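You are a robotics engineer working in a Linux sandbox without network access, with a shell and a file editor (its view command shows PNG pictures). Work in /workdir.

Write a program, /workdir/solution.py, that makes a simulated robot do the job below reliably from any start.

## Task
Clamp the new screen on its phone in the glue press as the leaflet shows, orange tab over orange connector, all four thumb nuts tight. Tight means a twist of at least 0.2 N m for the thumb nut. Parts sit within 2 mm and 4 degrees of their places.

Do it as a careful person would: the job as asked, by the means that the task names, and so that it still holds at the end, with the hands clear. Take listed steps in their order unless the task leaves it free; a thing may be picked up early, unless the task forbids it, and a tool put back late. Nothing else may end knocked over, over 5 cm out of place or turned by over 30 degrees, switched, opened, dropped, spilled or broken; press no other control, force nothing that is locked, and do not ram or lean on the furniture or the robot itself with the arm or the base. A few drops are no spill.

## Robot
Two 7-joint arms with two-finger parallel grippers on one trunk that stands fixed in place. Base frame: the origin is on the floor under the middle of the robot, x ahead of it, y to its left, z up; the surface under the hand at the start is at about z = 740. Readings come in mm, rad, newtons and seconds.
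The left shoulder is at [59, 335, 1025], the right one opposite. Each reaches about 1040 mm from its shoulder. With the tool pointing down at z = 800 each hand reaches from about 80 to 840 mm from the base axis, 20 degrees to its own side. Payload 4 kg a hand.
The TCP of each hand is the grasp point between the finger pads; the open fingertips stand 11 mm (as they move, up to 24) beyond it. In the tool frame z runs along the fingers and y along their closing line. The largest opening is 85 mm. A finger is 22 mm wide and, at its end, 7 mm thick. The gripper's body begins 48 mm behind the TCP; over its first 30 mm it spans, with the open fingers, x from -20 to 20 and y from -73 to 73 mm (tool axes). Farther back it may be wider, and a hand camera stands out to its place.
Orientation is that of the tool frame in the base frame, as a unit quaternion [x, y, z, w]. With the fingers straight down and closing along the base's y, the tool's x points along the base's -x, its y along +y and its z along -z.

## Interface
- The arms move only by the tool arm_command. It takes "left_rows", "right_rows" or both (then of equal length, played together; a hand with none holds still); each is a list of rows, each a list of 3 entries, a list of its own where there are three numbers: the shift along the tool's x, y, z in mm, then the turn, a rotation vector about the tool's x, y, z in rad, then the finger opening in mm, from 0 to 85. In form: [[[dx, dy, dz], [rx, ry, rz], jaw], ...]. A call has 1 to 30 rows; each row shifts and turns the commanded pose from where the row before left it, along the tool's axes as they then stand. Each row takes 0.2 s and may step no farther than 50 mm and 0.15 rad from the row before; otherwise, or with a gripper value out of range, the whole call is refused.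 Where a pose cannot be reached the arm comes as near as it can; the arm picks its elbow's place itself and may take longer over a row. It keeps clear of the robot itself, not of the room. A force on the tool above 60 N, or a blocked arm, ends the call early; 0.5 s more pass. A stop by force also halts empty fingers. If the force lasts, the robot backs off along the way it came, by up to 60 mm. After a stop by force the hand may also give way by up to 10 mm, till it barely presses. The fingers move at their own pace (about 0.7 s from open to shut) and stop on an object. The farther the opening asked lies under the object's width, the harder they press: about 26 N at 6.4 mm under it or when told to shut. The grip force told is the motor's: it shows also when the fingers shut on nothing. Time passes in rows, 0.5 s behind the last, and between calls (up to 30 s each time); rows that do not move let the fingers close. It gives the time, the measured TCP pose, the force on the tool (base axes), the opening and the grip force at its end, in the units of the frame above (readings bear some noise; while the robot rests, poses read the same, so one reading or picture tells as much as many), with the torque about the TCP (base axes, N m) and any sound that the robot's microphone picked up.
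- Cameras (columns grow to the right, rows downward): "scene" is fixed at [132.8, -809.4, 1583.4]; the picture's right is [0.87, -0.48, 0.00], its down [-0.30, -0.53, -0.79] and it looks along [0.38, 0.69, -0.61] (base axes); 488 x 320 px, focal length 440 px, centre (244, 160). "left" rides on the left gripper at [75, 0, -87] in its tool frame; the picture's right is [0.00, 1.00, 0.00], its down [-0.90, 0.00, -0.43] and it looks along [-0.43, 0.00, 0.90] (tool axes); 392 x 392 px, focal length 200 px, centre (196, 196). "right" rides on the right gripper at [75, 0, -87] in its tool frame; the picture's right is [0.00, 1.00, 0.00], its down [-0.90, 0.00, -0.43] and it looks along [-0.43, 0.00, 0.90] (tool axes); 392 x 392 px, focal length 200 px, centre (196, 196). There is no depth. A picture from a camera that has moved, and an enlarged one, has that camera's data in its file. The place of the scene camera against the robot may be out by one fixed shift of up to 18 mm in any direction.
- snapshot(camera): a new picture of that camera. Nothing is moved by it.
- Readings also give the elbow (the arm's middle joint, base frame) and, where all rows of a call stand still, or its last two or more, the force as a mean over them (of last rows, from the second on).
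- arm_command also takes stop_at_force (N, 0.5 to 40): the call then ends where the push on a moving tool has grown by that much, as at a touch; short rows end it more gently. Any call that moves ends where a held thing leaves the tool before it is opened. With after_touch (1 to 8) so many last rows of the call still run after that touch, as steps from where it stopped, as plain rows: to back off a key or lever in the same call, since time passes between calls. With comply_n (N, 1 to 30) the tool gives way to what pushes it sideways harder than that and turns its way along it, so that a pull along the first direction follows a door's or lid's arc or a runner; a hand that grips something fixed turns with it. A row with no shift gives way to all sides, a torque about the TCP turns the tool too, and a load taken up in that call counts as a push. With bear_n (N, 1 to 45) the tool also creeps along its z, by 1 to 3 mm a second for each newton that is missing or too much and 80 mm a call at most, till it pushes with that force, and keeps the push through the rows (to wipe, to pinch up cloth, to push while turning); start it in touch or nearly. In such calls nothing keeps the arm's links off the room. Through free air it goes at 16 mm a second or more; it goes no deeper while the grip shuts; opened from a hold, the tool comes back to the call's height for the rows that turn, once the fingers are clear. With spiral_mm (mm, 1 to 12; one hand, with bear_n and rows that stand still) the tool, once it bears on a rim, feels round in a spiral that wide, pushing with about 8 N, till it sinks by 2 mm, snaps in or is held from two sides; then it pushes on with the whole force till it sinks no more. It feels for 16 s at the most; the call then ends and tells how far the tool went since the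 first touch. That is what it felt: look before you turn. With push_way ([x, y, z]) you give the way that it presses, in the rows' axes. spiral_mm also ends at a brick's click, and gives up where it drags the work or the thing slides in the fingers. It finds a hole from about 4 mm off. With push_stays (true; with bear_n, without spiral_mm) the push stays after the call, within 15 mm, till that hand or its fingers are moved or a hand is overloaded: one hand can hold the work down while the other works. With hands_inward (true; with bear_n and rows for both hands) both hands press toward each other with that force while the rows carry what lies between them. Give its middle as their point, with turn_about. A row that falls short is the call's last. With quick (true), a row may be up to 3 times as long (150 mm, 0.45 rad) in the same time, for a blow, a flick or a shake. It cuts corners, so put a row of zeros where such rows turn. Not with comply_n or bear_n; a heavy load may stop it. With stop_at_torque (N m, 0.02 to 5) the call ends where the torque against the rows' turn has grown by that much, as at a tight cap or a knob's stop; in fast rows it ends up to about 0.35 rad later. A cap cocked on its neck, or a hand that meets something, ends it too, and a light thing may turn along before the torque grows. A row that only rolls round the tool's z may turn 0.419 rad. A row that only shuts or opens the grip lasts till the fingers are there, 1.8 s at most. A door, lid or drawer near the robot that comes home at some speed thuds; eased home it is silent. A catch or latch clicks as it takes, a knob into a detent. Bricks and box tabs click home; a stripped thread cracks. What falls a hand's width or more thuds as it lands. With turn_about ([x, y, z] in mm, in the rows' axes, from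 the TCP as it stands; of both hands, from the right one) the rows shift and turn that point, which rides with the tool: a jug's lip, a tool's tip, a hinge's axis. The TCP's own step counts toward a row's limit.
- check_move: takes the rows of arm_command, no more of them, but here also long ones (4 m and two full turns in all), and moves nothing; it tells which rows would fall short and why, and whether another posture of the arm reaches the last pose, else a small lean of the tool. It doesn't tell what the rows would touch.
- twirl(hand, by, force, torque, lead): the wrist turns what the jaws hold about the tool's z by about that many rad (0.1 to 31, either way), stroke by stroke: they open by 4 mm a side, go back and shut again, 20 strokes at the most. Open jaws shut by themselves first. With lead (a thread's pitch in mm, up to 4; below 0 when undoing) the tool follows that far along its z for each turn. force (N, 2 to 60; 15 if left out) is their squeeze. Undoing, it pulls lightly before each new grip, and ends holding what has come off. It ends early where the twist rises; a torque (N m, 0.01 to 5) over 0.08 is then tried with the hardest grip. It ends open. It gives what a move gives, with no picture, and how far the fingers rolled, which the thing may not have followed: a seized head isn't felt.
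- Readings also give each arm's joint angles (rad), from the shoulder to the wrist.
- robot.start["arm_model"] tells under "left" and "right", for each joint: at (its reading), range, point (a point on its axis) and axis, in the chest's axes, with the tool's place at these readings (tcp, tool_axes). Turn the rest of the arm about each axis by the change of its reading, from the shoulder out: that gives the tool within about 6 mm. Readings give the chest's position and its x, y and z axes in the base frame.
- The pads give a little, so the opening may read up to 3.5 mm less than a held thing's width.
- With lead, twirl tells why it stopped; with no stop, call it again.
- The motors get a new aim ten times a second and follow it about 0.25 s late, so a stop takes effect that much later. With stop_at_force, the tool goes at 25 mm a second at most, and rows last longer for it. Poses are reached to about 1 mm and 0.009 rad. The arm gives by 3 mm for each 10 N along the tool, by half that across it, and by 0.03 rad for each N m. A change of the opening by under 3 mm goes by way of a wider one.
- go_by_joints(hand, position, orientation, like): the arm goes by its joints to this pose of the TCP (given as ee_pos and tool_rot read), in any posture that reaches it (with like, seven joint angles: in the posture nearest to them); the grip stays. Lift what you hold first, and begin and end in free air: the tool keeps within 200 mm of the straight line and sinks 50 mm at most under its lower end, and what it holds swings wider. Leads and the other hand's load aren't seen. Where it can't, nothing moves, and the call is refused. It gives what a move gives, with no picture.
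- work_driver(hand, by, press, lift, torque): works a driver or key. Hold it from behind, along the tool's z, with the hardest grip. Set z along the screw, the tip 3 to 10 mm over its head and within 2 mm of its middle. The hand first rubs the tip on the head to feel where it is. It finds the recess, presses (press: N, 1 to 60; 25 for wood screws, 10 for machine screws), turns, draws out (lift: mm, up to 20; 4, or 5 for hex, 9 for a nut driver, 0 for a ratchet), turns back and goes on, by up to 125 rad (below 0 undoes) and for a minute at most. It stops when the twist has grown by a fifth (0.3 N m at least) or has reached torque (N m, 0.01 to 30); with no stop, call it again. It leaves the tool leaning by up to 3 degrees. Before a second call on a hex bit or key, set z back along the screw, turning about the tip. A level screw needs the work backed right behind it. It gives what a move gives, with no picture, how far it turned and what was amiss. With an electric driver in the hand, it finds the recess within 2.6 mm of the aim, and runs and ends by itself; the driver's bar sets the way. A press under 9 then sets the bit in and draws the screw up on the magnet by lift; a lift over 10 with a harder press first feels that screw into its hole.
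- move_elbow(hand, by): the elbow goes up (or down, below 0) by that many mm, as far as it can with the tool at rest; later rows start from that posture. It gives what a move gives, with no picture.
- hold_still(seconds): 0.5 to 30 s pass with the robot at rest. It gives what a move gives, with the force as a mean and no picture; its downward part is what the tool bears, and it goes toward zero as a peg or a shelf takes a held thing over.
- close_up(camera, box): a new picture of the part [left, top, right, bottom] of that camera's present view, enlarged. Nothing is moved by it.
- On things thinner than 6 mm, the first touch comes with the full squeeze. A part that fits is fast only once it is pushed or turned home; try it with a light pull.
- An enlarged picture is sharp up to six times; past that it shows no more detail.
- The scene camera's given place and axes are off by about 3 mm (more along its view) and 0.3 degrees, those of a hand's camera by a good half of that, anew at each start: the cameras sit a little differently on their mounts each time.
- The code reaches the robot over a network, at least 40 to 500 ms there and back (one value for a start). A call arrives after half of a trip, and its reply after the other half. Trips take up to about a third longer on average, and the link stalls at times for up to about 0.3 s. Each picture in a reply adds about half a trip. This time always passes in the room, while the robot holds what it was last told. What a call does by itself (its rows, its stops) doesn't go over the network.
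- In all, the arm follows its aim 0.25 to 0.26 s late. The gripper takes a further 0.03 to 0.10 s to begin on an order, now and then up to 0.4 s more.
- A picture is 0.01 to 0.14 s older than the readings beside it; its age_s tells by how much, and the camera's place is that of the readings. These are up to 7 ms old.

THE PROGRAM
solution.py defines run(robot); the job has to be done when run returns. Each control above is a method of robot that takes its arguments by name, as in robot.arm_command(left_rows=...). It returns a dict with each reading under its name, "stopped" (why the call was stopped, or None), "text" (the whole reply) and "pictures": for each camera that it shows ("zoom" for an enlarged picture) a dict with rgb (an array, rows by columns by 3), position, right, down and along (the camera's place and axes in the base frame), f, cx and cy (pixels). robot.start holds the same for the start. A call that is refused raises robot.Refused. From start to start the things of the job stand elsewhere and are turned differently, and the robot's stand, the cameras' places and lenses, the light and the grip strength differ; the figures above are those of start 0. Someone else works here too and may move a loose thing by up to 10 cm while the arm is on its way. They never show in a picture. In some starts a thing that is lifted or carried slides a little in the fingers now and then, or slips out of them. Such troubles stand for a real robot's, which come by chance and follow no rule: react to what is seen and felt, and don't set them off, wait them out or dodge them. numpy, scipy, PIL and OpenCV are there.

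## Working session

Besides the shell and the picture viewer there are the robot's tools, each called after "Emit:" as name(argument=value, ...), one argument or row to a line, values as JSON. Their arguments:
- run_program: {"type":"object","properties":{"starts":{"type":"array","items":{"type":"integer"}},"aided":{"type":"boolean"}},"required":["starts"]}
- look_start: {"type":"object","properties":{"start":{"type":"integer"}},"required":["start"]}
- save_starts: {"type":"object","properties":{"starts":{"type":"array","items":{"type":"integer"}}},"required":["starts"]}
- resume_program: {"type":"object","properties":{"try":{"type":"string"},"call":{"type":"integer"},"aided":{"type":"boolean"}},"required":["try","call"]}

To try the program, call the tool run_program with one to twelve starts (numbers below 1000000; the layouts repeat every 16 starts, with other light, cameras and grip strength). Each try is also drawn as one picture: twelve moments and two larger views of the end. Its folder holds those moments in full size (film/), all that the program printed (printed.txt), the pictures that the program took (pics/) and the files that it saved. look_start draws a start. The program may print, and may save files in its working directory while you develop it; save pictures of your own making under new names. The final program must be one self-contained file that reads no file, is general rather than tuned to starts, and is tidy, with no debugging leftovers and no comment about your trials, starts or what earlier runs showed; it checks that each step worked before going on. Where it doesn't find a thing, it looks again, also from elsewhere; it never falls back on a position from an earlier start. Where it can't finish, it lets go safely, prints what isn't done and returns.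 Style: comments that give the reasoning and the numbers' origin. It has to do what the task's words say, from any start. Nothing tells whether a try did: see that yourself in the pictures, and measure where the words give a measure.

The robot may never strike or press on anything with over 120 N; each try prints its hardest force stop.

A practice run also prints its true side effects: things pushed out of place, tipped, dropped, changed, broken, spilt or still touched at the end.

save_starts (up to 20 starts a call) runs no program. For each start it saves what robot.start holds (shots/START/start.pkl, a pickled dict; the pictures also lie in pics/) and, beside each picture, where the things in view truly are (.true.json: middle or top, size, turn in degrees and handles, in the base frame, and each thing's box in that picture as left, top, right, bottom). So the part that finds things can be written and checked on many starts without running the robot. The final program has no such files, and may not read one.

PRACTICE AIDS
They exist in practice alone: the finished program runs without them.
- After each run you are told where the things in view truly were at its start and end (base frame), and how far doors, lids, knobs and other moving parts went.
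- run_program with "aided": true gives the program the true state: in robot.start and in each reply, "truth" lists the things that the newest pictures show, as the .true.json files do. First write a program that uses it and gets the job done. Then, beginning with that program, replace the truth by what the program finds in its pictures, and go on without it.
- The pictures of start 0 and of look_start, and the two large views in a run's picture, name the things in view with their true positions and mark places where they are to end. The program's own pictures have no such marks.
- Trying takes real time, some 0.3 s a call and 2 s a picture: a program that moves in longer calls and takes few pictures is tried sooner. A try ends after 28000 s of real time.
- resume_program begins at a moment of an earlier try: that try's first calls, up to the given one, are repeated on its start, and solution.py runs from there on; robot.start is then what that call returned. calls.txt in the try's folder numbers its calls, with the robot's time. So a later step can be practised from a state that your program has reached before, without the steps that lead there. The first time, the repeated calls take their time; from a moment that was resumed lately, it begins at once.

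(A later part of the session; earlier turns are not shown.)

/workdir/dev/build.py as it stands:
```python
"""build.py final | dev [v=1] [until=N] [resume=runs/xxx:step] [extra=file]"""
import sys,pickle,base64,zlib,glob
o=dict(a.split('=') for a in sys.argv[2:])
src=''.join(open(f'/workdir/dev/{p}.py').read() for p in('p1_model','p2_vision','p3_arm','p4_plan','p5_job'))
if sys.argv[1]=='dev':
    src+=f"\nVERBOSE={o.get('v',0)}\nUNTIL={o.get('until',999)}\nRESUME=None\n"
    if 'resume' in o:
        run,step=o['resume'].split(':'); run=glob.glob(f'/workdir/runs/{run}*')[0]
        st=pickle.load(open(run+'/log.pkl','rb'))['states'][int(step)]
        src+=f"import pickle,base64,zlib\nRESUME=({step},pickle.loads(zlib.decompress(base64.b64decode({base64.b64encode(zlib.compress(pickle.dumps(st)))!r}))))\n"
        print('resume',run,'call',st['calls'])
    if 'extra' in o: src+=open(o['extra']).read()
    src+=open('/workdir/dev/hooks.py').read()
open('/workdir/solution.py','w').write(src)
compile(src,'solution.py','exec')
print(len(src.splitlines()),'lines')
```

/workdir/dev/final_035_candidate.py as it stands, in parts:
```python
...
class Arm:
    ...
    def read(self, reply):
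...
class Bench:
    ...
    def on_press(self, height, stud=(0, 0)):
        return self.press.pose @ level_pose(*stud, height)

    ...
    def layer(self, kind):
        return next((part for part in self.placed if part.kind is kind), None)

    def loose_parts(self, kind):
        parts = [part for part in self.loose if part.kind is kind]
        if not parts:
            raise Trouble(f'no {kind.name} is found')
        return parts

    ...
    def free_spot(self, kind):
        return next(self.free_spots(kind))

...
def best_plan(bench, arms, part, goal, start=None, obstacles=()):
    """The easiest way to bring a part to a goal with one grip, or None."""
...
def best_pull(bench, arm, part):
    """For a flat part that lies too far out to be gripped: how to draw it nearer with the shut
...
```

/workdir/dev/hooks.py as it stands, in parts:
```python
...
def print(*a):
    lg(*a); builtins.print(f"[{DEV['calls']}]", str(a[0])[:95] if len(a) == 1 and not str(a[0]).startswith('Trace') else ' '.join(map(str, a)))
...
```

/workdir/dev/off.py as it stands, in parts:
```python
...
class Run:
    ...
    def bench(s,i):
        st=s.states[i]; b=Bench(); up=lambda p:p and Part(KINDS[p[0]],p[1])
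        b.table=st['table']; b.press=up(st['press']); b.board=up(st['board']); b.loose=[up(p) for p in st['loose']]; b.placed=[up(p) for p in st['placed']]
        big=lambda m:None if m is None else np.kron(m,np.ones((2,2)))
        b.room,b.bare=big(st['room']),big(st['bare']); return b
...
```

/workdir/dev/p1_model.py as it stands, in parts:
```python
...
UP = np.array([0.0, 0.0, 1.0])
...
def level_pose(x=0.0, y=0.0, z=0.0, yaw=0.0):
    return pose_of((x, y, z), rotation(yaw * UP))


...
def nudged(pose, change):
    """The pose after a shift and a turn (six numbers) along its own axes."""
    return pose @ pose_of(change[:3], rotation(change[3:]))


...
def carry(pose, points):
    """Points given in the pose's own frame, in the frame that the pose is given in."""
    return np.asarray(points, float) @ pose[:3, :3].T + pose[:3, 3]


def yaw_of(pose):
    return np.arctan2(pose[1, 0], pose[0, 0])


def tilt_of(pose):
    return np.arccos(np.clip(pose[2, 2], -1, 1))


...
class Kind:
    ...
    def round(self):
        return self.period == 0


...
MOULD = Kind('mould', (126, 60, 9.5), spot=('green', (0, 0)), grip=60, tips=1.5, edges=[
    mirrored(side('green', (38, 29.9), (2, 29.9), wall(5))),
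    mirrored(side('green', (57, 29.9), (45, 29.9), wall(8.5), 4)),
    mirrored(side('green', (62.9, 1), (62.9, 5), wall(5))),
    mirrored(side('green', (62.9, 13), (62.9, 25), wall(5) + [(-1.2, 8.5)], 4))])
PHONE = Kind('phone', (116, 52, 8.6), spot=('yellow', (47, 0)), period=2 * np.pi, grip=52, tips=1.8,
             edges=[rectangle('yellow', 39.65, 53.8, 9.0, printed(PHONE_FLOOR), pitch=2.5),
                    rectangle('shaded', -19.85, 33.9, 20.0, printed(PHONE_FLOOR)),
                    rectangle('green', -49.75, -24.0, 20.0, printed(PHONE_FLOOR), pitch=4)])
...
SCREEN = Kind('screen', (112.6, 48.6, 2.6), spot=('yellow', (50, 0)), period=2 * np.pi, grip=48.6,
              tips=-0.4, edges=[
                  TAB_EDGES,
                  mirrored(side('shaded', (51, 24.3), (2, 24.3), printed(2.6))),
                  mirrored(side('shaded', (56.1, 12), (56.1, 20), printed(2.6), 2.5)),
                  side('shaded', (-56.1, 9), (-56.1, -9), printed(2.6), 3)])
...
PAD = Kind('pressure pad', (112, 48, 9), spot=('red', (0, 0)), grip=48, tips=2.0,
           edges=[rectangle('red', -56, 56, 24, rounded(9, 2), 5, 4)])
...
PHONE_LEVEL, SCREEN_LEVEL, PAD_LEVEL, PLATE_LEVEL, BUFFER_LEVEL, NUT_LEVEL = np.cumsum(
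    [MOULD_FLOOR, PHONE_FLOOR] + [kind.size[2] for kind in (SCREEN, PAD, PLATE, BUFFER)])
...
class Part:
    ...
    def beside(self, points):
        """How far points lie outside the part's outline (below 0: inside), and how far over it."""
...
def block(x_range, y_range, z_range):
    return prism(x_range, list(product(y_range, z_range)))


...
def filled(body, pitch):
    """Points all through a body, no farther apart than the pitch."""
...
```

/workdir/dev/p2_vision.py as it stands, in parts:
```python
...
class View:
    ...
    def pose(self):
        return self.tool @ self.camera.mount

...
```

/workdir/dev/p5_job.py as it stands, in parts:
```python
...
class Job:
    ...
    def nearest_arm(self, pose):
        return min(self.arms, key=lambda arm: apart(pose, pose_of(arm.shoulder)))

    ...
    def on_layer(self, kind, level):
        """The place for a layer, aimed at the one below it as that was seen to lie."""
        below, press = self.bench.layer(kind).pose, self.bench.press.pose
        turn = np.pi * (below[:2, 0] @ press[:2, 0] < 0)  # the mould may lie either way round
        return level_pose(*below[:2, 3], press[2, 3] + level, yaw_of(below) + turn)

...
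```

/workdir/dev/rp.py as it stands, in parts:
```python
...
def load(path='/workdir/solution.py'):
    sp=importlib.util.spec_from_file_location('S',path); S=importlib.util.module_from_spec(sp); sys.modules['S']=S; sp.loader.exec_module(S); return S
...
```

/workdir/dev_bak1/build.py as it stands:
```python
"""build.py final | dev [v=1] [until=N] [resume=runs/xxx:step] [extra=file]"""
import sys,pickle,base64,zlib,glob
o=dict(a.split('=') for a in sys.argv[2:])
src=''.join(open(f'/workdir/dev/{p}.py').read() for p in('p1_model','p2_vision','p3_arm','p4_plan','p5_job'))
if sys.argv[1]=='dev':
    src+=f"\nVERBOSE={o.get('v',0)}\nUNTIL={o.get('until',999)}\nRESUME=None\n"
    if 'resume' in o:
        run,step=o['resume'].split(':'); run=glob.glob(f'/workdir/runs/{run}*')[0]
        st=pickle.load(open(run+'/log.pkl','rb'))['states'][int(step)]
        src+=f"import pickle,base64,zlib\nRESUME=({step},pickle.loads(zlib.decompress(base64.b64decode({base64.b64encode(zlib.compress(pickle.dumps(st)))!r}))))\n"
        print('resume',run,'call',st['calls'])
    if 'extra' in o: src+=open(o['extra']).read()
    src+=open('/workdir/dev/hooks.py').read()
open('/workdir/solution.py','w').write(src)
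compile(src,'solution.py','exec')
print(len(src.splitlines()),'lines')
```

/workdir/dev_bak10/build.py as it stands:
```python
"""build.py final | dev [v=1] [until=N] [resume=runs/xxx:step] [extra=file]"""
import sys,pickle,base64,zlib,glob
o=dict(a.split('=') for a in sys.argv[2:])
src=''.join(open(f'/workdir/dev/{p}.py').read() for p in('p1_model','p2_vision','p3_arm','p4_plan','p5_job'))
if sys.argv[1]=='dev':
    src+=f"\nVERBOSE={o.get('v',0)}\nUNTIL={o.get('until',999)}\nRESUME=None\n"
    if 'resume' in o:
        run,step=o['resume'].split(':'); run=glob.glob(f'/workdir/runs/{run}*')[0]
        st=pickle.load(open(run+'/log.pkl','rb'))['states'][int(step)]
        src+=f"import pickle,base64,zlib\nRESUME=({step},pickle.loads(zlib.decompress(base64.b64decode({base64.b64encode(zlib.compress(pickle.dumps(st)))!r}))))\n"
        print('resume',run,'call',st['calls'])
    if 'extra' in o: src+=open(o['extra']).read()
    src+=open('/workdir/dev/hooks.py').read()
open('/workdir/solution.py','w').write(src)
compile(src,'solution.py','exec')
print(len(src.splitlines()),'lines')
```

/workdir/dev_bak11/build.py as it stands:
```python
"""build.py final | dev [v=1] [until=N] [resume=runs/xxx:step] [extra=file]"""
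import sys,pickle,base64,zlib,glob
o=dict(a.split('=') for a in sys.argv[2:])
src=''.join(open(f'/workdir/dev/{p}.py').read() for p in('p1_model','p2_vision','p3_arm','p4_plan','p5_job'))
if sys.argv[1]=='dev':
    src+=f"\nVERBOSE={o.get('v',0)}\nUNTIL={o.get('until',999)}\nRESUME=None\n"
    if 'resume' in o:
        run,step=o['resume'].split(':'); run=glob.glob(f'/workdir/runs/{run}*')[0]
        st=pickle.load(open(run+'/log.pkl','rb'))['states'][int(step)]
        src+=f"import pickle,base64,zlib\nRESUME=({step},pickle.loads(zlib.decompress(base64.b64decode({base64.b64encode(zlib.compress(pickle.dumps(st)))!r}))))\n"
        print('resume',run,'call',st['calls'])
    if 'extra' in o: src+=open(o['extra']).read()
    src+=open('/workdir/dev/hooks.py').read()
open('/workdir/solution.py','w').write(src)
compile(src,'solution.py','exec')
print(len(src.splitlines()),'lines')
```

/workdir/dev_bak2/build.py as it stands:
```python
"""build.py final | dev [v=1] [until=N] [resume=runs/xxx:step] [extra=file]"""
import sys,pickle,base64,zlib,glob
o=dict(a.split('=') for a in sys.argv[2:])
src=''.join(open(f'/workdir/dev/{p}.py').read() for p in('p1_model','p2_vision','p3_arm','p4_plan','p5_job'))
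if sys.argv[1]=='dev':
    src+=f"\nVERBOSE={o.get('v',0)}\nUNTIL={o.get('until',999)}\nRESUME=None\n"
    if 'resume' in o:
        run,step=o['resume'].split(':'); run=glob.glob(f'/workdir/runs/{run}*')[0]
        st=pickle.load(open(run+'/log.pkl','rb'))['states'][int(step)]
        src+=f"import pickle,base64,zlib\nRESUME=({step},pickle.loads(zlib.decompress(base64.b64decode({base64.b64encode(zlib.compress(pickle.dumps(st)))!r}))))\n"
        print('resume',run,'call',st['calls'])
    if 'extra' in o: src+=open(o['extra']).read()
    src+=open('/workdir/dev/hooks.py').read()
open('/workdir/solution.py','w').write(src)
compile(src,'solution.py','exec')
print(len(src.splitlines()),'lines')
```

Emit:
run_program(
  starts=[158,159,160,161,162,163,164,165,166,167,168,169],
)

```text
start 158: the program ran to its end; ended at 673 s after 249 calls; force stops 0; side effects: none; picture: runs/036_start158/film.png
truly, at the start (base frame, mm): phone mould middle [746.0, 389.0, 749.0], turned 22.0 degrees; open phone middle [601.0, 307.0, 757.0], turned -83.0 degrees; replacement screen middle [511.0, 297.0, 754.0], turned -83.0 degrees; pressure pad middle [736.0, 53.0, 744.0], turned 87.0 degrees; press plate middle [680.0, -162.0, 756.0], turned 80.0 degrees; rubber buffer middle [480.0, -137.0, 745.0], turned -121.0 degrees; rubber buffer middle [433.0, 64.0, 745.0], turned -35.0 degrees; rubber buffer middle [440.0, -181.0, 745.0], turned 46.0 degrees; rubber buffer middle [438.0, -326.0, 745.0], turned -2.0 degrees; thumb nut middle [602.0, 170.0, 747.0], turned 134.0 degrees; thumb nut middle [494.0, 21.0, 747.0], turned -39.0 degrees; thumb nut middle [496.0, -78.0, 747.0], turned -37.0 degrees; thumb nut middle [603.0, -306.0, 747.0], turned 142.0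 degrees; screen parts board middle [601.0, 307.0, 746.0], turned -83.0 degrees
truly, at the end (base frame, mm): phone mould middle [625.0, 50.0, 757.0], turned -90.0 degrees; open phone middle [628.0, 49.0, 764.0], turned -93.0 degrees; replacement screen middle [511.0, 297.0, 754.0], turned -83.0 degrees; pressure pad middle [736.0, 53.0, 744.0], turned 87.0 degrees; press plate middle [680.0, -162.0, 756.0], turned 80.0 degrees; rubber buffer middle [480.0, -137.0, 745.0], turned -121.0 degrees; rubber buffer middle [433.0, 64.0, 745.0], turned -35.0 degrees; rubber buffer middle [440.0, -181.0, 745.0], turned 46.0 degrees; rubber buffer middle [438.0, -326.0, 745.0], turned -2.0 degrees; thumb nut middle [602.0, 170.0, 747.0], turned 134.0 degrees; thumb nut middle [494.0, 21.0, 747.0], turned -39.0 degrees; thumb nut middle [496.0, -78.0, 747.0], turned -37.0 degrees; thumb nut middle [603.0, -306.0, 747.0], turned 142.0 degrees; screen parts board middle [601.0, 307.0, 746.0], turned -83.0 degrees; loan phone middle [678.0, -475.0, 814.0], turned -90.0 degrees; loan phone middle [726.0, -475.0, 814.0], turned -90.0 degrees
put the phone into the mould: the phone is not in the fingers
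put the phone into the mould: the phone cannot be gripped where it lies
put the phone into the mould: the phone cannot be gripped where it lies
put the phone into the mould: the phone cannot be gripped where it lies
put the phone into the mould: the phone cannot be gripped where it lies
put the phone into the mould: the phone cannot be gripped where it lies
put the phone into the mould: the phone cannot be gripped where it lies
put the phone into the mould: the phone cannot be gripped where it lies
put the phone into the mould: the phone cannot be gripped where it lies
put the phone into the mould: the phone cannot be gripped where it lies
Not done: put the phone into the mould; lay the screen on the phone; lay the pad on the screen; make room round the press; put the plate on the studs; put the buffers on the studs; set the nuts on the studs; run the nuts down; tighten the nuts; check the nuts

start 159: the program ran to its end; ended at 1298 s after 692 calls; force stops 0; side effects: none; picture: runs/036_start159/film.png
truly, at the start (base frame, mm): phone mould middle [764.0, 362.0, 751.0], turned 113.0 degrees; open phone middle [635.0, 360.0, 757.0], turned -87.0 degrees; replacement screen middle [545.0, 355.0, 754.0], turned -87.0 degrees; pressure pad middle [531.0, 52.0, 744.0], turned -106.0 degrees; press plate middle [749.0, -123.0, 756.0], turned -75.0 degrees; rubber buffer middle [816.0, 56.0, 745.0], turned 11.0 degrees; rubber buffer middle [520.0, 198.0, 745.0], turned 12.0 degrees; rubber buffer middle [624.0, -31.0, 745.0], turned 93.0 degrees; rubber buffer middle [488.0, -152.0, 745.0], turned 151.0 degrees; thumb nut middle [469.0, 194.0, 747.0], turned 115.0 degrees; thumb nut middle [683.0, -252.0, 747.0], turned -162.0 degrees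; thumb nut middle [616.0, -74.0, 747.0], turned 72.0 degrees; thumb nut middle [592.0, -243.0, 747.0], turned -128.0 degrees; screen parts board middle [635.0, 360.0, 746.0], turned -87.0 degrees
truly, at the end (base frame, mm): phone mould middle [675.0, 100.0, 757.0], turned 90.0 degrees; open phone middle [675.0, 100.0, 762.0], turned -90.0 degrees; replacement screen middle [676.0, 99.0, 766.0], turned -90.0 degrees; pressure pad middle [675.0, 99.0, 772.0], turned -90.0 degrees; press plate middle [676.0, 100.0, 793.0], turned -90.0 degrees; rubber buffer middle [722.0, 144.0, 790.0], turned 25.0 degrees; rubber buffer middle [722.0, 56.0, 790.0], turned 99.0 degrees; thumb nut middle [722.0, 144.0, 802.0], turned 163.0 degrees; thumb nut middle [628.0, 144.0, 802.0], turned -49.0 degrees; thumb nut middle [722.0, 56.0, 802.0], turned 156.0 degrees; thumb nut middle [628.0, 56.0, 802.0], turned -71.0 degrees; screen parts board middle [635.0, 360.0, 746.0], turned -87.0 degrees; loan phone middle [728.0, -425.0, 814.0], turned -90.0 degrees
The screen is clamped on its phone, with all four thumb nuts tight.

start 160: the program ran to its end; ended at 1770 s after 990 calls; force stops 0; side effects: none; picture: runs/036_start160/film.png
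truly, at the start (base frame, mm): phone mould middle [782.0, 179.0, 748.0], turned -89.0 degrees; open phone middle [640.0, 315.0, 757.0], turned -90.0 degrees; replacement screen middle [550.0, 316.0, 754.0], turned -90.0 degrees; pressure pad middle [549.0, 129.0, 744.0], turned 171.0 degrees; press plate middle [683.0, -119.0, 756.0], turned -100.0 degrees; rubber buffer middle [592.0, -8.0, 745.0], turned -31.0 degrees; rubber buffer middle [546.0, 4.0, 745.0], turned 49.0 degrees; rubber buffer middle [646.0, -223.0, 745.0], turned 11.0 degrees; rubber buffer middle [541.0, 57.0, 745.0], turned 112.0 degrees; thumb nut middle [477.0, 202.0, 747.0], turned 96.0 degrees; thumb nut middle [641.0, 201.0, 747.0], turned -168.0 degrees; thumb nut middle [487.0, -241.0, 747.0], turned 176.0 degrees; thumb nut middle [671.0, -5.0, 747.0], turned -110.0 degrees; screen parts board middle [640.0, 315.0, 746.0], turned -90.0 degrees
truly, at the end (base frame, mm): phone mould middle [675.0, 100.0, 757.0], turned -90.0 degrees; open phone middle [676.0, 100.0, 762.0], turned -90.0 degrees; replacement screen middle [676.0, 101.0, 766.0], turned -90.0 degrees; pressure pad middle [676.0, 101.0, 772.0], turned 90.0 degrees; press plate middle [675.0, 100.0, 793.0], turned -90.0 degrees; rubber buffer middle [628.0, 143.0, 790.0], turned -20.0 degrees; rubber buffer middle [722.0, 56.0, 790.0], turned 54.0 degrees; rubber buffer middle [723.0, 144.0, 790.0], turned 127.0 degrees; thumb nut middle [722.0, 144.0, 802.0], turned 176.0 degrees; thumb nut middle [722.0, 56.0, 802.0], turned 19.0 degrees; thumb nut middle [628.0, 56.0, 802.0], turned 67.0 degrees; screen parts board middle [640.0, 315.0, 746.0], turned -90.0 degrees; loan phone middle [728.0, -425.0, 814.0], turned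 -90.0 degrees
lay the screen on the phone: the screen is not in the fingers
set the nuts on the studs: the thumb nut is no longer where it was
The screen is clamped on its phone, with all four thumb nuts tight.

start 161: the program ran to its end; ended at 1625 s after 934 calls; force stops 0; side effects: none; picture: runs/036_start161/film.png
truly, at the start (base frame, mm): phone mould middle [702.0, 378.0, 751.0], turned 98.0 degrees; open phone middle [582.0, 383.0, 757.0], turned -81.0 degrees; replacement screen middle [493.0, 369.0, 754.0], turned -81.0 degrees; pressure pad middle [481.0, 99.0, 744.0], turned -24.0 degrees; press plate middle [679.0, -14.0, 756.0], turned 95.0 degrees; rubber buffer middle [453.0, 212.0, 745.0], turned 87.0 degrees; rubber buffer middle [557.0, -170.0, 745.0], turned 116.0 degrees; rubber buffer middle [715.0, -139.0, 745.0], turned 29.0 degrees; rubber buffer middle [605.0, -129.0, 745.0], turned 14.0 degrees; thumb nut middle [478.0, -189.0, 747.0], turned 26.0 degrees; thumb nut middle [714.0, 179.0, 747.0], turned -127.0 degrees; thumb nut middle [557.0, -102.0, 747.0], turned -16.0 degrees; thumb nut middle [490.0, -91.0, 747.0], turned -177.0 degrees; screen parts board middle [582.0, 383.0, 746.0], turned -81.0 degrees; loan phone middle [678.0, -375.0, 814.0], turned -90.0 degrees; phone holder middle [750.0, -375.0, 757.0], turned -90.0 degrees
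truly, at the end (base frame, mm): phone mould middle [625.0, 150.0, 757.0], turned 90.0 degrees; open phone middle [626.0, 150.0, 762.0], turned -90.0 degrees; replacement screen middle [625.0, 150.0, 766.0], turned -90.0 degrees; pressure pad middle [625.0, 150.0, 772.0], turned -90.0 degrees; press plate middle [625.0, 151.0, 793.0], turned 90.0 degrees; rubber buffer middle [672.0, 195.0, 790.0], turned 102.0 degrees; rubber buffer middle [579.0, 106.0, 790.0], turned 64.0 degrees; rubber buffer middle [672.0, 107.0, 790.0], turned 41.0 degrees; thumb nut middle [672.0, 194.0, 802.0], turned 77.0 degrees; thumb nut middle [578.0, 194.0, 802.0], turned -155.0 degrees; thumb nut middle [672.0, 106.0, 802.0], turned 20.0 degrees; screen parts board middle [582.0, 383.0, 746.0], turned -81.0 degrees; loan phone middle [678.0, -375.0, 814.0], turned -90.0 degrees; charging adapter middle [690.0, -530.0, 752.0], turned -90.0 degrees; loan phone middle [726.0, -375.0, 814.0], turned -90.0 degrees
The screen is clamped on its phone, with all four thumb nuts tight.

start 162: the program ran to its end; ended at 1134 s after 689 calls; force stops 0; side effects: none; picture: runs/036_start162/film.png
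truly, at the start (base frame, mm): phone mould middle [538.0, 186.0, 745.0], turned 161.0 degrees; open phone middle [653.0, 343.0, 757.0], turned -99.0 degrees; replacement screen middle [564.0, 357.0, 754.0], turned -99.0 degrees; pressure pad middle [497.0, 66.0, 744.0], turned 77.0 degrees; press plate middle [737.0, -134.0, 756.0], turned -61.0 degrees; rubber buffer middle [503.0, -152.0, 745.0], turned 96.0 degrees; rubber buffer middle [587.0, -72.0, 745.0], turned 147.0 degrees; rubber buffer middle [599.0, -205.0, 745.0], turned 146.0 degrees; thumb nut middle [770.0, 117.0, 747.0], turned 91.0 degrees; thumb nut middle [607.0, 0.0, 747.0], turned 136.0 degrees; thumb nut middle [503.0, -103.0, 747.0], turned 35.0 degrees; thumb nut middle [608.0, -131.0, 747.0], turned -92.0 degrees; loan phone middle [728.0, -425.0, 814.0], turned -90.0 degrees; screen parts board middle [653.0, 343.0, 746.0], turned -99.0 degrees; loan phone middle [776.0, -425.0, 814.0], turned -90.0 degrees
truly, at the end (base frame, mm): phone mould middle [675.0, 100.0, 757.0], turned 90.0 degrees; open phone middle [676.0, 100.0, 762.0], turned -90.0 degrees; replacement screen middle [675.0, 100.0, 766.0], turned -90.0 degrees; pressure pad middle [675.0, 99.0, 772.0], turned 90.0 degrees; press plate middle [674.0, 99.0, 793.0], turned -90.0 degrees; rubber buffer middle [721.0, 56.0, 790.0], turned 120.0 degrees; rubber buffer middle [722.0, 143.0, 790.0], turned 177.0 degrees; thumb nut middle [628.0, 56.0, 802.0], turned 176.0 degrees; thumb nut middle [722.0, 144.0, 802.0], turned 175.0 degrees; thumb nut middle [722.0, 56.0, 802.0], turned 135.0 degrees; thumb nut middle [628.0, 144.0, 802.0], turned -2.0 degrees; screen parts board middle [653.0, 343.0, 746.0], turned -99.0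 degrees; loan phone middle [728.0, -425.0, 814.0], turned -90.0 degrees
The screen is clamped on its phone, with all four thumb nuts tight.

start 163: the program ran to its end; ended at 1347 s after 727 calls; force stops 0; side effects: none; picture: runs/036_start163/film.png
truly, at the start (base frame, mm): phone mould middle [698.0, 438.0, 750.0], turned -176.0 degrees; open phone middle [557.0, 364.0, 757.0], turned -95.0 degrees; replacement screen middle [467.0, 372.0, 754.0], turned -95.0 degrees; pressure pad middle [493.0, 178.0, 744.0], turned -132.0 degrees; press plate middle [723.0, -200.0, 756.0], turned -69.0 degrees; rubber buffer middle [531.0, -52.0, 745.0], turned -17.0 degrees; rubber buffer middle [698.0, 190.0, 745.0], turned -103.0 degrees; rubber buffer middle [437.0, -216.0, 745.0], turned 77.0 degrees; rubber buffer middle [614.0, -39.0, 745.0], turned -69.0 degrees; thumb nut middle [733.0, 77.0, 747.0], turned -4.0 degrees; thumb nut middle [701.0, -22.0, 747.0], turned -49.0 degrees; thumb nut middle [584.0, -121.0, 747.0], turned -145.0 degrees; thumb nut middle [538.0, -176.0, 747.0], turned -47.0 degrees; screen parts board middle [557.0, 364.0, 746.0], turned -95.0 degrees; loan phone middle [678.0, -425.0, 814.0], turned -90.0 degrees; leaflet middle [890.0, 146.0, 873.0], turned -89.0 degrees
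truly, at the end (base frame, mm): phone mould middle [625.0, 100.0, 757.0], turned 90.0 degrees; open phone middle [625.0, 100.0, 762.0], turned -90.0 degrees; replacement screen middle [626.0, 101.0, 766.0], turned -90.0 degrees; pressure pad middle [626.0, 101.0, 772.0], turned -90.0 degrees; press plate middle [624.0, 99.0, 793.0], turned -90.0 degrees; rubber buffer middle [578.0, 144.0, 790.0], turned 28.0 degrees; rubber buffer middle [671.0, 144.0, 790.0], turned -9.0 degrees; thumb nut middle [578.0, 56.0, 802.0], turned -113.0 degrees; thumb nut middle [578.0, 144.0, 802.0], turned 168.0 degrees; thumb nut middle [672.0, 144.0, 802.0], turned -13.0 degrees; thumb nut middle [672.0, 56.0, 802.0], turned 54.0 degrees; screen parts board middle [557.0, 364.0, 746.0], turned -95.0 degrees; loan phone middle [678.0, -425.0, 814.0], turned -90.0 degrees; loan phone middle [726.0, -425.0, 814.0], turned -90.0 degrees; charging adapter middle [690.0, -580.0, 752.0], turned -90.0 degrees
The screen is clamped on its phone, with all four thumb nuts tight.

start 164: the program ran to its end; ended at 1428 s after 764 calls; force stops 0; side effects: none; picture: runs/036_start164/film.png
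truly, at the start (base frame, mm): phone mould middle [678.0, 367.0, 750.0], turned -105.0 degrees; open phone middle [595.0, 254.0, 757.0], turned -75.0 degrees; replacement screen middle [508.0, 230.0, 754.0], turned -75.0 degrees; pressure pad middle [448.0, -70.0, 744.0], turned 92.0 degrees; press plate middle [617.0, -174.0, 756.0], turned -89.0 degrees; rubber buffer middle [449.0, -216.0, 745.0], turned -180.0 degrees; rubber buffer middle [723.0, -179.0, 745.0], turned 147.0 degrees; rubber buffer middle [477.0, 30.0, 745.0], turned 31.0 degrees; thumb nut middle [728.0, 84.0, 747.0], turned -121.0 degrees; thumb nut middle [470.0, -281.0, 747.0], turned -111.0 degrees; thumb nut middle [512.0, -26.0, 747.0], turned -167.0 degrees; thumb nut middle [522.0, -288.0, 747.0], turned -157.0 degrees; screen parts board middle [595.0, 254.0, 746.0], turned -75.0 degrees
truly, at the end (base frame, mm): phone mould middle [625.0, 50.0, 757.0], turned -90.0 degrees; open phone middle [625.0, 50.0, 762.0], turned -90.0 degrees; replacement screen middle [625.0, 50.0, 766.0], turned -90.0 degrees; pressure pad middle [625.0, 50.0, 772.0], turned 90.0 degrees; press plate middle [626.0, 50.0, 793.0], turned -90.0 degrees; rubber buffer middle [579.0, 6.0, 790.0], turned 165.0 degrees; rubber buffer middle [578.0, 95.0, 790.0], turned 22.0 degrees; rubber buffer middle [671.0, 94.0, 790.0], turned -60.0 degrees; thumb nut middle [578.0, 94.0, 802.0], turned 94.0 degrees; thumb nut middle [672.0, 6.0, 802.0], turned -62.0 degrees; thumb nut middle [672.0, 94.0, 802.0], turned -80.0 degrees; thumb nut middle [578.0, 6.0, 802.0], turned -110.0 degrees; screen parts board middle [595.0, 254.0, 746.0], turned -75.0 degrees; loan phone middle [678.0, -475.0, 814.0], turned -90.0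 degrees; loan phone middle [726.0, -475.0, 814.0], turned -90.0 degrees
The screen is clamped on its phone, with all four thumb nuts tight.

start 165: the program ran to its end; ended at 2154 s after 1179 calls; force stops 0; side effects: none; picture: runs/036_start165/film.png
truly, at the start (base frame, mm): phone mould middle [770.0, 280.0, 751.0], turned -114.0 degrees; open phone middle [668.0, 286.0, 757.0], turned -79.0 degrees; replacement screen middle [580.0, 268.0, 754.0], turned -79.0 degrees; pressure pad middle [600.0, -16.0, 744.0], turned 69.0 degrees; press plate middle [668.0, -163.0, 756.0], turned -94.0 degrees; rubber buffer middle [811.0, 60.0, 745.0], turned -70.0 degrees; rubber buffer middle [574.0, -212.0, 745.0], turned -81.0 degrees; rubber buffer middle [608.0, 125.0, 745.0], turned -24.0 degrees; rubber buffer middle [527.0, -193.0, 745.0], turned -35.0 degrees; thumb nut middle [775.0, -211.0, 747.0], turned -156.0 degrees; thumb nut middle [554.0, -110.0, 747.0], turned -58.0 degrees; thumb nut middle [560.0, -256.0, 747.0], turned 23.0 degrees; thumb nut middle [672.0, -299.0, 747.0], turned 100.0 degrees; screen parts board middle [668.0, 286.0, 746.0], turned -79.0 degrees; loan phone middle [778.0, -475.0, 814.0], turned -90.0 degrees
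truly, at the end (base frame, mm): phone mould middle [725.0, 50.0, 757.0], turned -90.0 degrees; open phone middle [725.0, 49.0, 762.0], turned -90.0 degrees; replacement screen middle [725.0, 50.0, 766.0], turned -90.0 degrees; pressure pad middle [726.0, 49.0, 772.0], turned 90.0 degrees; press plate middle [725.0, 49.0, 793.0], turned -90.0 degrees; rubber buffer middle [678.0, 95.0, 790.0], turned -114.0 degrees; rubber buffer middle [771.0, 6.0, 790.0], turned -87.0 degrees; rubber buffer middle [772.0, 94.0, 790.0], turned -40.0 degrees; rubber buffer middle [679.0, 5.0, 790.0], turned -23.0 degrees; thumb nut middle [678.0, 6.0, 802.0], turned 13.0 degrees; thumb nut middle [772.0, 94.0, 802.0], turned 71.0 degrees; thumb nut middle [678.0, 94.0, 802.0], turned -145.0 degrees; thumb nut middle [772.0, 6.0, 802.0], turned -155.0 degrees; screen parts board middle [668.0, 286.0, 746.0], turned -79.0 degrees
put the mould into the press: the left arm was stopped in row 2 (left hand): the held thing left the tool; the commanded pose is now the measured one
lay the screen on the phone: the left arm was stopped in row 5 (left hand): the held thing left the tool; the commanded pose is now the measured one
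The screen is clamped on its phone, with all four thumb nuts tight.

start 166: the program ran to its end; ended at 1159 s after 707 calls; force stops 0; side effects: none; picture: runs/036_start166/film.png
truly, at the start (base frame, mm): phone mould middle [706.0, 247.0, 751.0], turned 110.0 degrees; open phone middle [605.0, 304.0, 757.0], turned -96.0 degrees; replacement screen middle [515.0, 314.0, 754.0], turned -96.0 degrees; pressure pad middle [463.0, 108.0, 744.0], turned 112.0 degrees; press plate middle [645.0, -180.0, 756.0], turned -59.0 degrees; rubber buffer middle [622.0, 153.0, 745.0], turned 132.0 degrees; rubber buffer middle [492.0, -157.0, 745.0], turned -47.0 degrees; rubber buffer middle [760.0, -109.0, 745.0], turned -156.0 degrees; rubber buffer middle [449.0, -292.0, 745.0], turned 151.0 degrees; thumb nut middle [753.0, -10.0, 747.0], turned 162.0 degrees; thumb nut middle [753.0, 56.0, 747.0], turned 124.0 degrees; thumb nut middle [475.0, -29.0, 747.0], turned -96.0 degrees; thumb nut middle [527.0, -245.0, 747.0], turned 25.0 degrees; screen parts board middle [605.0, 304.0, 746.0], turned -96.0 degrees
truly, at the end (base frame, mm): phone mould middle [625.0, 50.0, 757.0], turned 90.0 degrees; open phone middle [625.0, 50.0, 762.0], turned -90.0 degrees; replacement screen middle [625.0, 49.0, 766.0], turned -90.0 degrees; pressure pad middle [626.0, 49.0, 772.0], turned 90.0 degrees; press plate middle [625.0, 51.0, 793.0], turned -90.0 degrees; rubber buffer middle [672.0, 93.0, 790.0], turned -160.0 degrees; rubber buffer middle [578.0, 7.0, 790.0], turned -91.0 degrees; thumb nut middle [578.0, 6.0, 802.0], turned -111.0 degrees; thumb nut middle [578.0, 94.0, 802.0], turned -89.0 degrees; thumb nut middle [672.0, 94.0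, 802.0], turned 11.0 degrees; screen parts board middle [605.0, 304.0, 746.0], turned -96.0 degrees; loan phone middle [678.0, -475.0, 814.0], turned -90.0 degrees; loan phone middle [726.0, -475.0, 814.0], turned -90.0 degrees
set the nuts on the studs: the thumb nut has been moved
The screen is clamped on its phone, with all four thumb nuts tight.

start 167: the program ran to its end; ended at 1415 s after 826 calls; force stops 0; side effects: none; picture: runs/036_start167/film.png
truly, at the start (base frame, mm): phone mould middle [739.0, 438.0, 750.0], turned -105.0 degrees; open phone middle [653.0, 348.0, 757.0], turned -94.0 degrees; replacement screen middle [563.0, 355.0, 754.0], turned -94.0 degrees; pressure pad middle [574.0, 181.0, 744.0], turned -86.0 degrees; press plate middle [779.0, -98.0, 756.0], turned 7.0 degrees; rubber buffer middle [740.0, 215.0, 745.0], turned 140.0 degrees; rubber buffer middle [672.0, -129.0, 745.0], turned -100.0 degrees; rubber buffer middle [622.0, -222.0, 745.0], turned -167.0 degrees; rubber buffer middle [581.0, -31.0, 745.0], turned 112.0 degrees; thumb nut middle [526.0, -167.0, 747.0], turned 87.0 degrees; thumb nut middle [757.0, 38.0, 747.0], turned 104.0 degrees; thumb nut middle [531.0, 25.0, 747.0], turned 179.0 degrees; thumb nut middle [757.0, -264.0, 747.0], turned 17.0 degrees; screen parts board middle [653.0, 348.0, 746.0], turned -94.0 degrees
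truly, at the end (base frame, mm): phone mould middle [675.0, 100.0, 757.0], turned -90.0 degrees; open phone middle [676.0, 99.0, 762.0], turned -90.0 degrees; replacement screen middle [676.0, 100.0, 766.0], turned -90.0 degrees; pressure pad middle [675.0, 100.0, 772.0], turned -90.0 degrees; press plate middle [676.0, 101.0, 793.0], turned 90.0 degrees; rubber buffer middle [722.0, 144.0, 790.0], turned -176.0 degrees; rubber buffer middle [629.0, 56.0, 790.0], turned -76.0 degrees; rubber buffer middle [627.0, 144.0, 790.0], turned 126.0 degrees; thumb nut middle [722.0, 144.0, 802.0], turned -103.0 degrees; screen parts board middle [653.0, 348.0, 746.0], turned -94.0 degrees
lay the pad on the screen: the pressure pad has met something on its way down
lay the pad on the screen: the pressure pad has been moved
The screen is clamped on its phone, with all four thumb nuts tight.

start 168: the program ran to its end; ended at 1236 s after 755 calls; force stops 0; side effects: none; picture: runs/036_start168/film.png
truly, at the start (base frame, mm): phone mould middle [727.0, 323.0, 749.0], turned -14.0 degrees; open phone middle [552.0, 275.0, 757.0], turned -91.0 degrees; replacement screen middle [462.0, 276.0, 754.0], turned -91.0 degrees; pressure pad middle [532.0, -97.0, 744.0], turned -23.0 degrees; press plate middle [686.0, -182.0, 756.0], turned 96.0 degrees; rubber buffer middle [549.0, 77.0, 745.0], turned -99.0 degrees; rubber buffer middle [722.0, -35.0, 745.0], turned -161.0 degrees; rubber buffer middle [453.0, 41.0, 745.0], turned 132.0 degrees; rubber buffer middle [600.0, -288.0, 745.0], turned -109.0 degrees; thumb nut middle [478.0, -241.0, 747.0], turned -42.0 degrees; thumb nut middle [499.0, -174.0, 747.0], turned -104.0 degrees; thumb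 nut middle [653.0, -51.0, 747.0], turned -62.0 degrees; thumb nut middle [508.0, 24.0, 747.0], turned -41.0 degrees; screen parts board middle [552.0, 275.0, 746.0], turned -91.0 degrees
truly, at the end (base frame, mm): phone mould middle [625.0, 50.0, 757.0], turned -90.0 degrees; open phone middle [625.0, 50.0, 762.0], turned -90.0 degrees; replacement screen middle [625.0, 50.0, 766.0], turned -90.0 degrees; pressure pad middle [624.0, 49.0, 772.0], turned -90.0 degrees; press plate middle [625.0, 51.0, 793.0], turned 90.0 degrees; rubber buffer middle [673.0, 94.0, 790.0], turned -123.0 degrees; rubber buffer middle [578.0, 7.0, 790.0], turned 98.0 degrees; rubber buffer middle [578.0, 95.0, 790.0], turned 91.0 degrees; thumb nut middle [578.0, 6.0, 802.0], turned 162.0 degrees; thumb nut middle [672.0, 94.0, 802.0], turned 53.0 degrees; screen parts board middle [552.0, 275.0, 746.0], turned -91.0 degrees; loan phone middle [678.0, -475.0, 814.0], turned -90.0 degrees; loan phone middle [726.0, -475.0, 814.0], turned -90.0 degrees
lay the pad on the screen: the pressure pad has been moved
The screen is clamped on its phone, with all four thumb nuts tight.

start 169: the program ran to its end; ended at 1149 s after 695 calls; force stops 0; side effects: none; picture: runs/036_start169/film.png
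truly, at the start (base frame, mm): phone mould middle [754.0, 263.0, 751.0], turned 73.0 degrees; open phone middle [640.0, 260.0, 757.0], turned -111.0 degrees; replacement screen middle [556.0, 292.0, 754.0], turned -111.0 degrees; pressure pad middle [511.0, 30.0, 744.0], turned -50.0 degrees; press plate middle [741.0, -158.0, 756.0], turned -95.0 degrees; rubber buffer middle [543.0, -145.0, 745.0], turned -6.0 degrees; rubber buffer middle [546.0, -186.0, 745.0], turned 102.0 degrees; rubber buffer middle [496.0, -116.0, 745.0], turned 38.0 degrees; rubber buffer middle [535.0, -96.0, 745.0], turned -76.0 degrees; thumb nut middle [761.0, -49.0, 747.0], turned 29.0 degrees; thumb nut middle [669.0, -266.0, 747.0], turned 16.0 degrees; thumb nut middle [609.0, -213.0, 747.0], turned 135.0 degrees; thumb nut middle [634.0, -130.0, 747.0], turned -113.0 degrees; screen parts board middle [640.0, 260.0, 746.0], turned -111.0 degrees
truly, at the end (base frame, mm): phone mould middle [675.0, 50.0, 757.0], turned 90.0 degrees; open phone middle [675.0, 50.0, 762.0], turned -90.0 degrees; replacement screen middle [676.0, 50.0, 766.0], turned -90.0 degrees; pressure pad middle [675.0, 50.0, 772.0], turned -90.0 degrees; press plate middle [674.0, 49.0, 793.0], turned -90.0 degrees; rubber buffer middle [628.0, 93.0, 790.0], turned 15.0 degrees; rubber buffer middle [722.0, 6.0, 790.0], turned 113.0 degrees; rubber buffer middle [628.0, 7.0, 790.0], turned 39.0 degrees; rubber buffer middle [721.0, 94.0, 790.0], turned -47.0 degrees; thumb nut middle [628.0, 6.0, 802.0], turned -176.0 degrees; thumb nut middle [628.0, 94.0, 802.0], turned 119.0 degrees; thumb nut middle [722.0, 6.0, 802.0], turned -126.0 degrees; thumb nut middle [722.0, 94.0, 802.0], turned -9.0 degrees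; screen parts board middle [640.0, 260.0, 746.0], turned -111.0 degrees; loan phone middle [728.0, -475.0, 814.0], turned -90.0 degrees
The screen is clamped on its phone, with all four thumb nuts tight.
```

```bash
cd /workdir; ls runs/036_start158/pics | grep png | tr '\n' ' '; echo; sed -n 55,112p runs/036_start158/calls.txt | cut -c1-110; cat mont.py
```

```text
000_left.png 000_right.png 000_scene.png 005_zoom.png 006_zoom.png 008_zoom.png 009_zoom.png 013_zoom.png 014_zoom.png 017_zoom.png 019_zoom.png 022_zoom.png 026_zoom.png 028_zoom.png 031_zoom.png 039_zoom.png 042_zoom.png 049_zoom.png 051_zoom.png 065_zoom.png 069_zoom.png 071_zoom.png 084_zoom.png 085_zoom.png 088_zoom.png 089_zoom.png 093_zoom.png 094_zoom.png 098_zoom.png 100_zoom.png 103_zoom.png 105_zoom.png 109_zoom.png 110_zoom.png 112_zoom.png 113_zoom.png 116_zoom.png 117_zoom.png 121_zoom.png 123_zoom.png 125_zoom.png 128_zoom.png 131_zoom.png 132_zoom.png 134_zoom.png 135_zoom.png 139_zoom.png 140_zoom.png 144_zoom.png 146_zoom.png 148_zoom.png 150_zoom.png 154_zoom.png 155_zoom.png 157_zoom.png 158_zoom.png 161_zoom.png 162_zoom.png 166_zoom.png 168_zoom.png 170_zoom.png 172_zoom.png 176_zoom.png 177_zoom.png 179_zoom.png 180_zoom.png 183_zoom.png 184_zoom.png 188_zoom.png 190_zoom.png 192_zoom.png 194_zoom.png 198_zoom.png 199_zoom.png 201_zoom.png 202_zoom.png 205_zoom.png 206_zoom.png 210_zoom.png 212_zoom.png 214_zoom.png 216_zoom.png 219_zoom.png 220_zoom.png 223_zoom.png 224_zoom.png 227_zoom.png 228_zoom.png 232_zoom.png 234_zoom.png 236_zoom.png 238_zoom.png 241_zoom.png 242_zoom.png 244_zoom.png 245_zoom.png 249_zoom.png 250_zoom.png 254_zoom.png 256_zoom.png 258_zoom.png 260_zoom.png 263_zoom.png 264_zoom.png 266_zoom.png 267_zoom.png 271_zoom.png 272_zoom.png 275_zoom.png 278_zoom.png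 280_zoom.png 282_zoom.png 
55 115.5 s arm_command
56 115.6 s close_up
57 119.4 s arm_command
58 119.4 s close_up
59 121.4 s arm_command
60 122.2 s arm_command
61 122.9 s arm_command
62 123.9 s arm_command
63 125.0 s arm_command
64 126.4 s arm_command
65 127.7 s arm_command
66 128.7 s arm_command
67 129.9 s arm_command
68 134.9 s arm_command
69 135.0 s close_up
70 135.1 s close_up
71 138.0 s arm_command
72 138.0 s close_up
73 138.1 s close_up
74 142.2 s arm_command
75 149.2 s arm_command
76 149.2 s close_up
77 149.3 s close_up
78 172.6 s arm_command
79 175.6 s arm_command
80 175.7 s close_up
81 179.8 s arm_command
82 179.9 s close_up
83 183.3 s arm_command
84 183.4 s close_up
85 189.5 s arm_command
86 189.5 s close_up
87 191.6 s arm_command
88 196.6 s arm_command
89 196.6 s close_up
90 196.7 s close_up
91 199.5 s arm_command
92 199.6 s close_up
93 199.7 s close_up
94 202.6 s arm_command
95 205.6 s arm_command
96 205.6 s close_up
97 205.7 s close_up
98 232.3 s arm_command
99 235.9 s arm_command
100 235.9 s close_up
101 239.4 s arm_command
102 239.4 s close_up
103 242.8 s arm_command
104 242.9 s close_up
105 248.2 s arm_command
106 248.3 s close_up
107 250.2 s arm_command
108 256.1 s arm_command
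109 256.2 s close_up
110 256.3 s close_up
111 258.3 s arm_command
112 258.4 s close_up
import sys
from PIL import Image
def mont(files,out,cols=3,scale=1.0):
    ims=[Image.open(f).convert('RGB') if isinstance(f,str) else f for f in files]
    ims=[i.resize((int(i.width*scale),int(i.height*scale)),Image.LANCZOS) for i in ims]
    w=max(i.width for i in ims);h=max(i.height for i in ims)
    rows=(len(ims)+cols-1)//cols
    M=Image.new('RGB',(w*cols,h*rows))
    for k,i in enumerate(ims): M.paste(i,((k%cols)*w,(k//cols)*h))
    M.save(out)
if __name__=='__main__':
    mont(sys.argv[4:],sys.argv[1],int(sys.argv[2]),float(sys.argv[3]))
```

```bash
cd /workdir; P=runs/036_start158/pics; python3 mont.py pics/m1.png 3 1 $P/069_zoom.png $P/071_zoom.png $P/098_zoom.png $P/100_zoom.png $P/103_zoom.png $P/105_zoom.png; python3 dev/build.py dev v=1 until=2
```

```text
2316 lines
```

View /workdir/pics/m1.png

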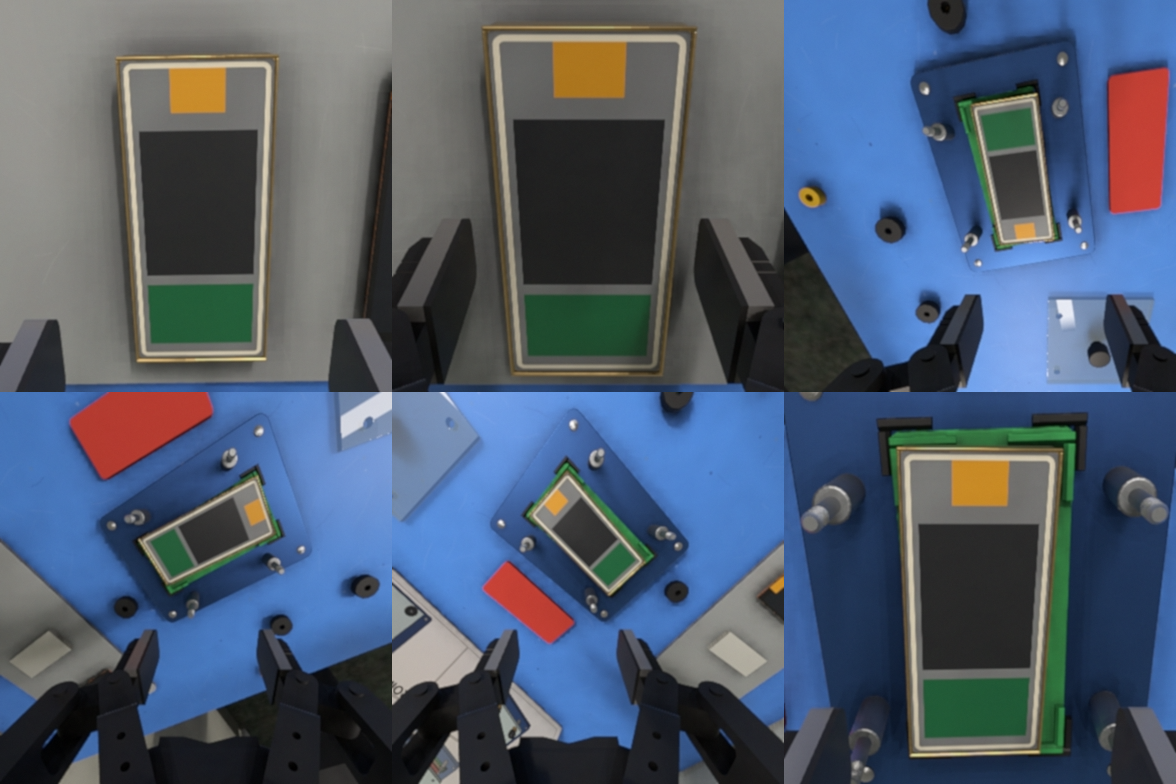

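```bash
cd /workdir; python3 dev/build.py final; cat > dev/t44.py <<'EOF'
exec(open('/workdir/dev/off.py').read().split("if __name__")[0])
import multiprocessing as mp
def make(name):
    r=Run(name); n=int(name.split('start')[1])
    f=sorted(glob.glob('/workdir/shots/*/start.pkl'),key=lambda f:(int(f.split('/')[3])-n)%16)[0]
    class R: start=pickle.load(open(f,'rb'))
    job=Job(R); job.left.wall=float([l for l in open(r.dir+'/log.txt') if ' wall ' in l][0].split()[-1])
    return r,job
def heights(p,level):
    x,y=abs(p[:,0]),abs(p[:,1]); h=np.full(len(p),-12.0)
    h[(x<87)&(y<65)]=0
    h[(x>50)&(x<68)&(y>17)&(y<35)&((x>64)|(y>31))]=4
    if level>=1:
        h[(x<63)&(y<30)]=5.5
        h[(x>43)&(x<63)&(y>10)&(y<30)&((x>59)|(y>27))]=9.5
    if level>=2:
        h[(x<58)&(y<26)]=14.1; h[(x<56.8)&(y<24.8)]=12.8
    if level>=3: h[(x<56.3)&(y<24.3)]=15.4
    h[np.hypot(x-44,y-46.5)<6]=99
    return h
def case(a):
    name,level,seed=a
    r,job=CACHE[name]; rng=np.random.default_rng(seed); kind=(MOULD,PHONE,SCREEN,PAD)[level]
    b=job.bench=r.bench(level+1); part=b.loose_parts(kind)[0]
    s=(1,2.5,6)[seed%3]
    while True:
        flat=level_pose(rng.normal(0,4*s),rng.normal(0,3*s),0,rng.normal(0,.05*s))
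        x,y=np.array(kind.size[:2])/2; spots=filled(block((-x,x),(-y,y),(0,0)),2)
        h=heights(carry(flat,spots),level)
        if h.max()<50: break
    along,across,z=linprog(UP,-(spots+UP),-h,bounds=(None,None)).x
    rel=nudged(flat,(0,0,z,across,-along,0))
    part.pose=nudged(b.press.pose@rel,rng.normal(0,[.3,.3,.6,.01,.005,.003]))
    goal=[lambda:b.on_press(0),lambda:job.on_layer(MOULD,PHONE_LEVEL),lambda:job.on_layer(PHONE,SCREEN_LEVEL),lambda:job.on_layer(SCREEN,PAD_LEVEL)][level]()
    if kind is SCREEN and b.layer(PHONE).beside(part.pose[:3,3])[0]<0 and tilt_of(part.pose)<=.15 and part.pose[:3,0]@goal[:3,0]>=.9: res='coax'
    elif best_plan(b,job.arms,part,goal): res='direct'
    elif best_plan(b,job.arms,part,b.free_spot(kind)): res='aside'
    elif best_pull(b,job.nearest_arm(part.pose),part): res='pull'
    else: res='NONE'
    return name,level,s,res,np.r_[rel[:3,3],np.degrees([yaw_of(rel),across,along])].round(1)
NAMES=['035_start142','035_start143']
CACHE={n:make(n) for n in NAMES}
if __name__=='__main__':
    from collections import Counter
    N=int(sys.argv[1])
    with mp.Pool() as p: out=p.map(case,[(NAMES[i%2],l,i) for l in range(4) for i in range(N)])
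    for l in range(4):
        for s in (1,2.5,6): print(l,s,dict(Counter(o[3] for o in out if o[1]==l and o[2]==s)))
        for o in [o for o in out if o[1]==l and o[3]=='NONE'][:8]: print('    ',o[4])
EOF
nproc; ls shots | head -3; time OMP_NUM_THREADS=1 OPENBLAS_NUM_THREADS=1 timeout 550 python3 dev/t44.py 90
```

```text
2202 lines
2
0
1
10
0 1 {'direct': 30}
0 2.5 {'direct': 30}
0 6 {'aside': 3, 'NONE': 2, 'direct': 25}
     [ 39.2   4.9   3.4 -21.2   1.    2.6]
     [-28.8  -1.7   2.8 -26.6  -0.4  -2.3]
1 1 {'direct': 25, 'NONE': 5}
1 2.5 {'direct': 29, 'NONE': 1}
1 6 {'direct': 26, 'NONE': 4}
     [ 39.2   4.9   9.1 -21.2   1.5   2.9]
     [ 0.   2.2  7.6 -2.   4.6 -0. ]
     [-0.   3.1  7.7  2.1  4.4  0.2]
     [ 1.4  4.5  8.1 -5.1  5.2  0.3]
     [21.8 13.5  8.4 -0.5  1.   2.4]
     [ 0.1  0.9  7.5  0.5  4.4 -0. ]
     [ 1.2 -3.1  8.2  2.2 -4.8  0.5]
     [-1.2  4.   9.4  0.6  4.6 -1.8]
2 1 {'coax': 30}
2 2.5 {'coax': 30}
2 6 {'coax': 27, 'direct': 3}
3 1 {'direct': 30}
3 2.5 {'direct': 30}
3 6 {'direct': 30}
real	0m33.423s
user	1m1.322s
sys	0m0.629s
```

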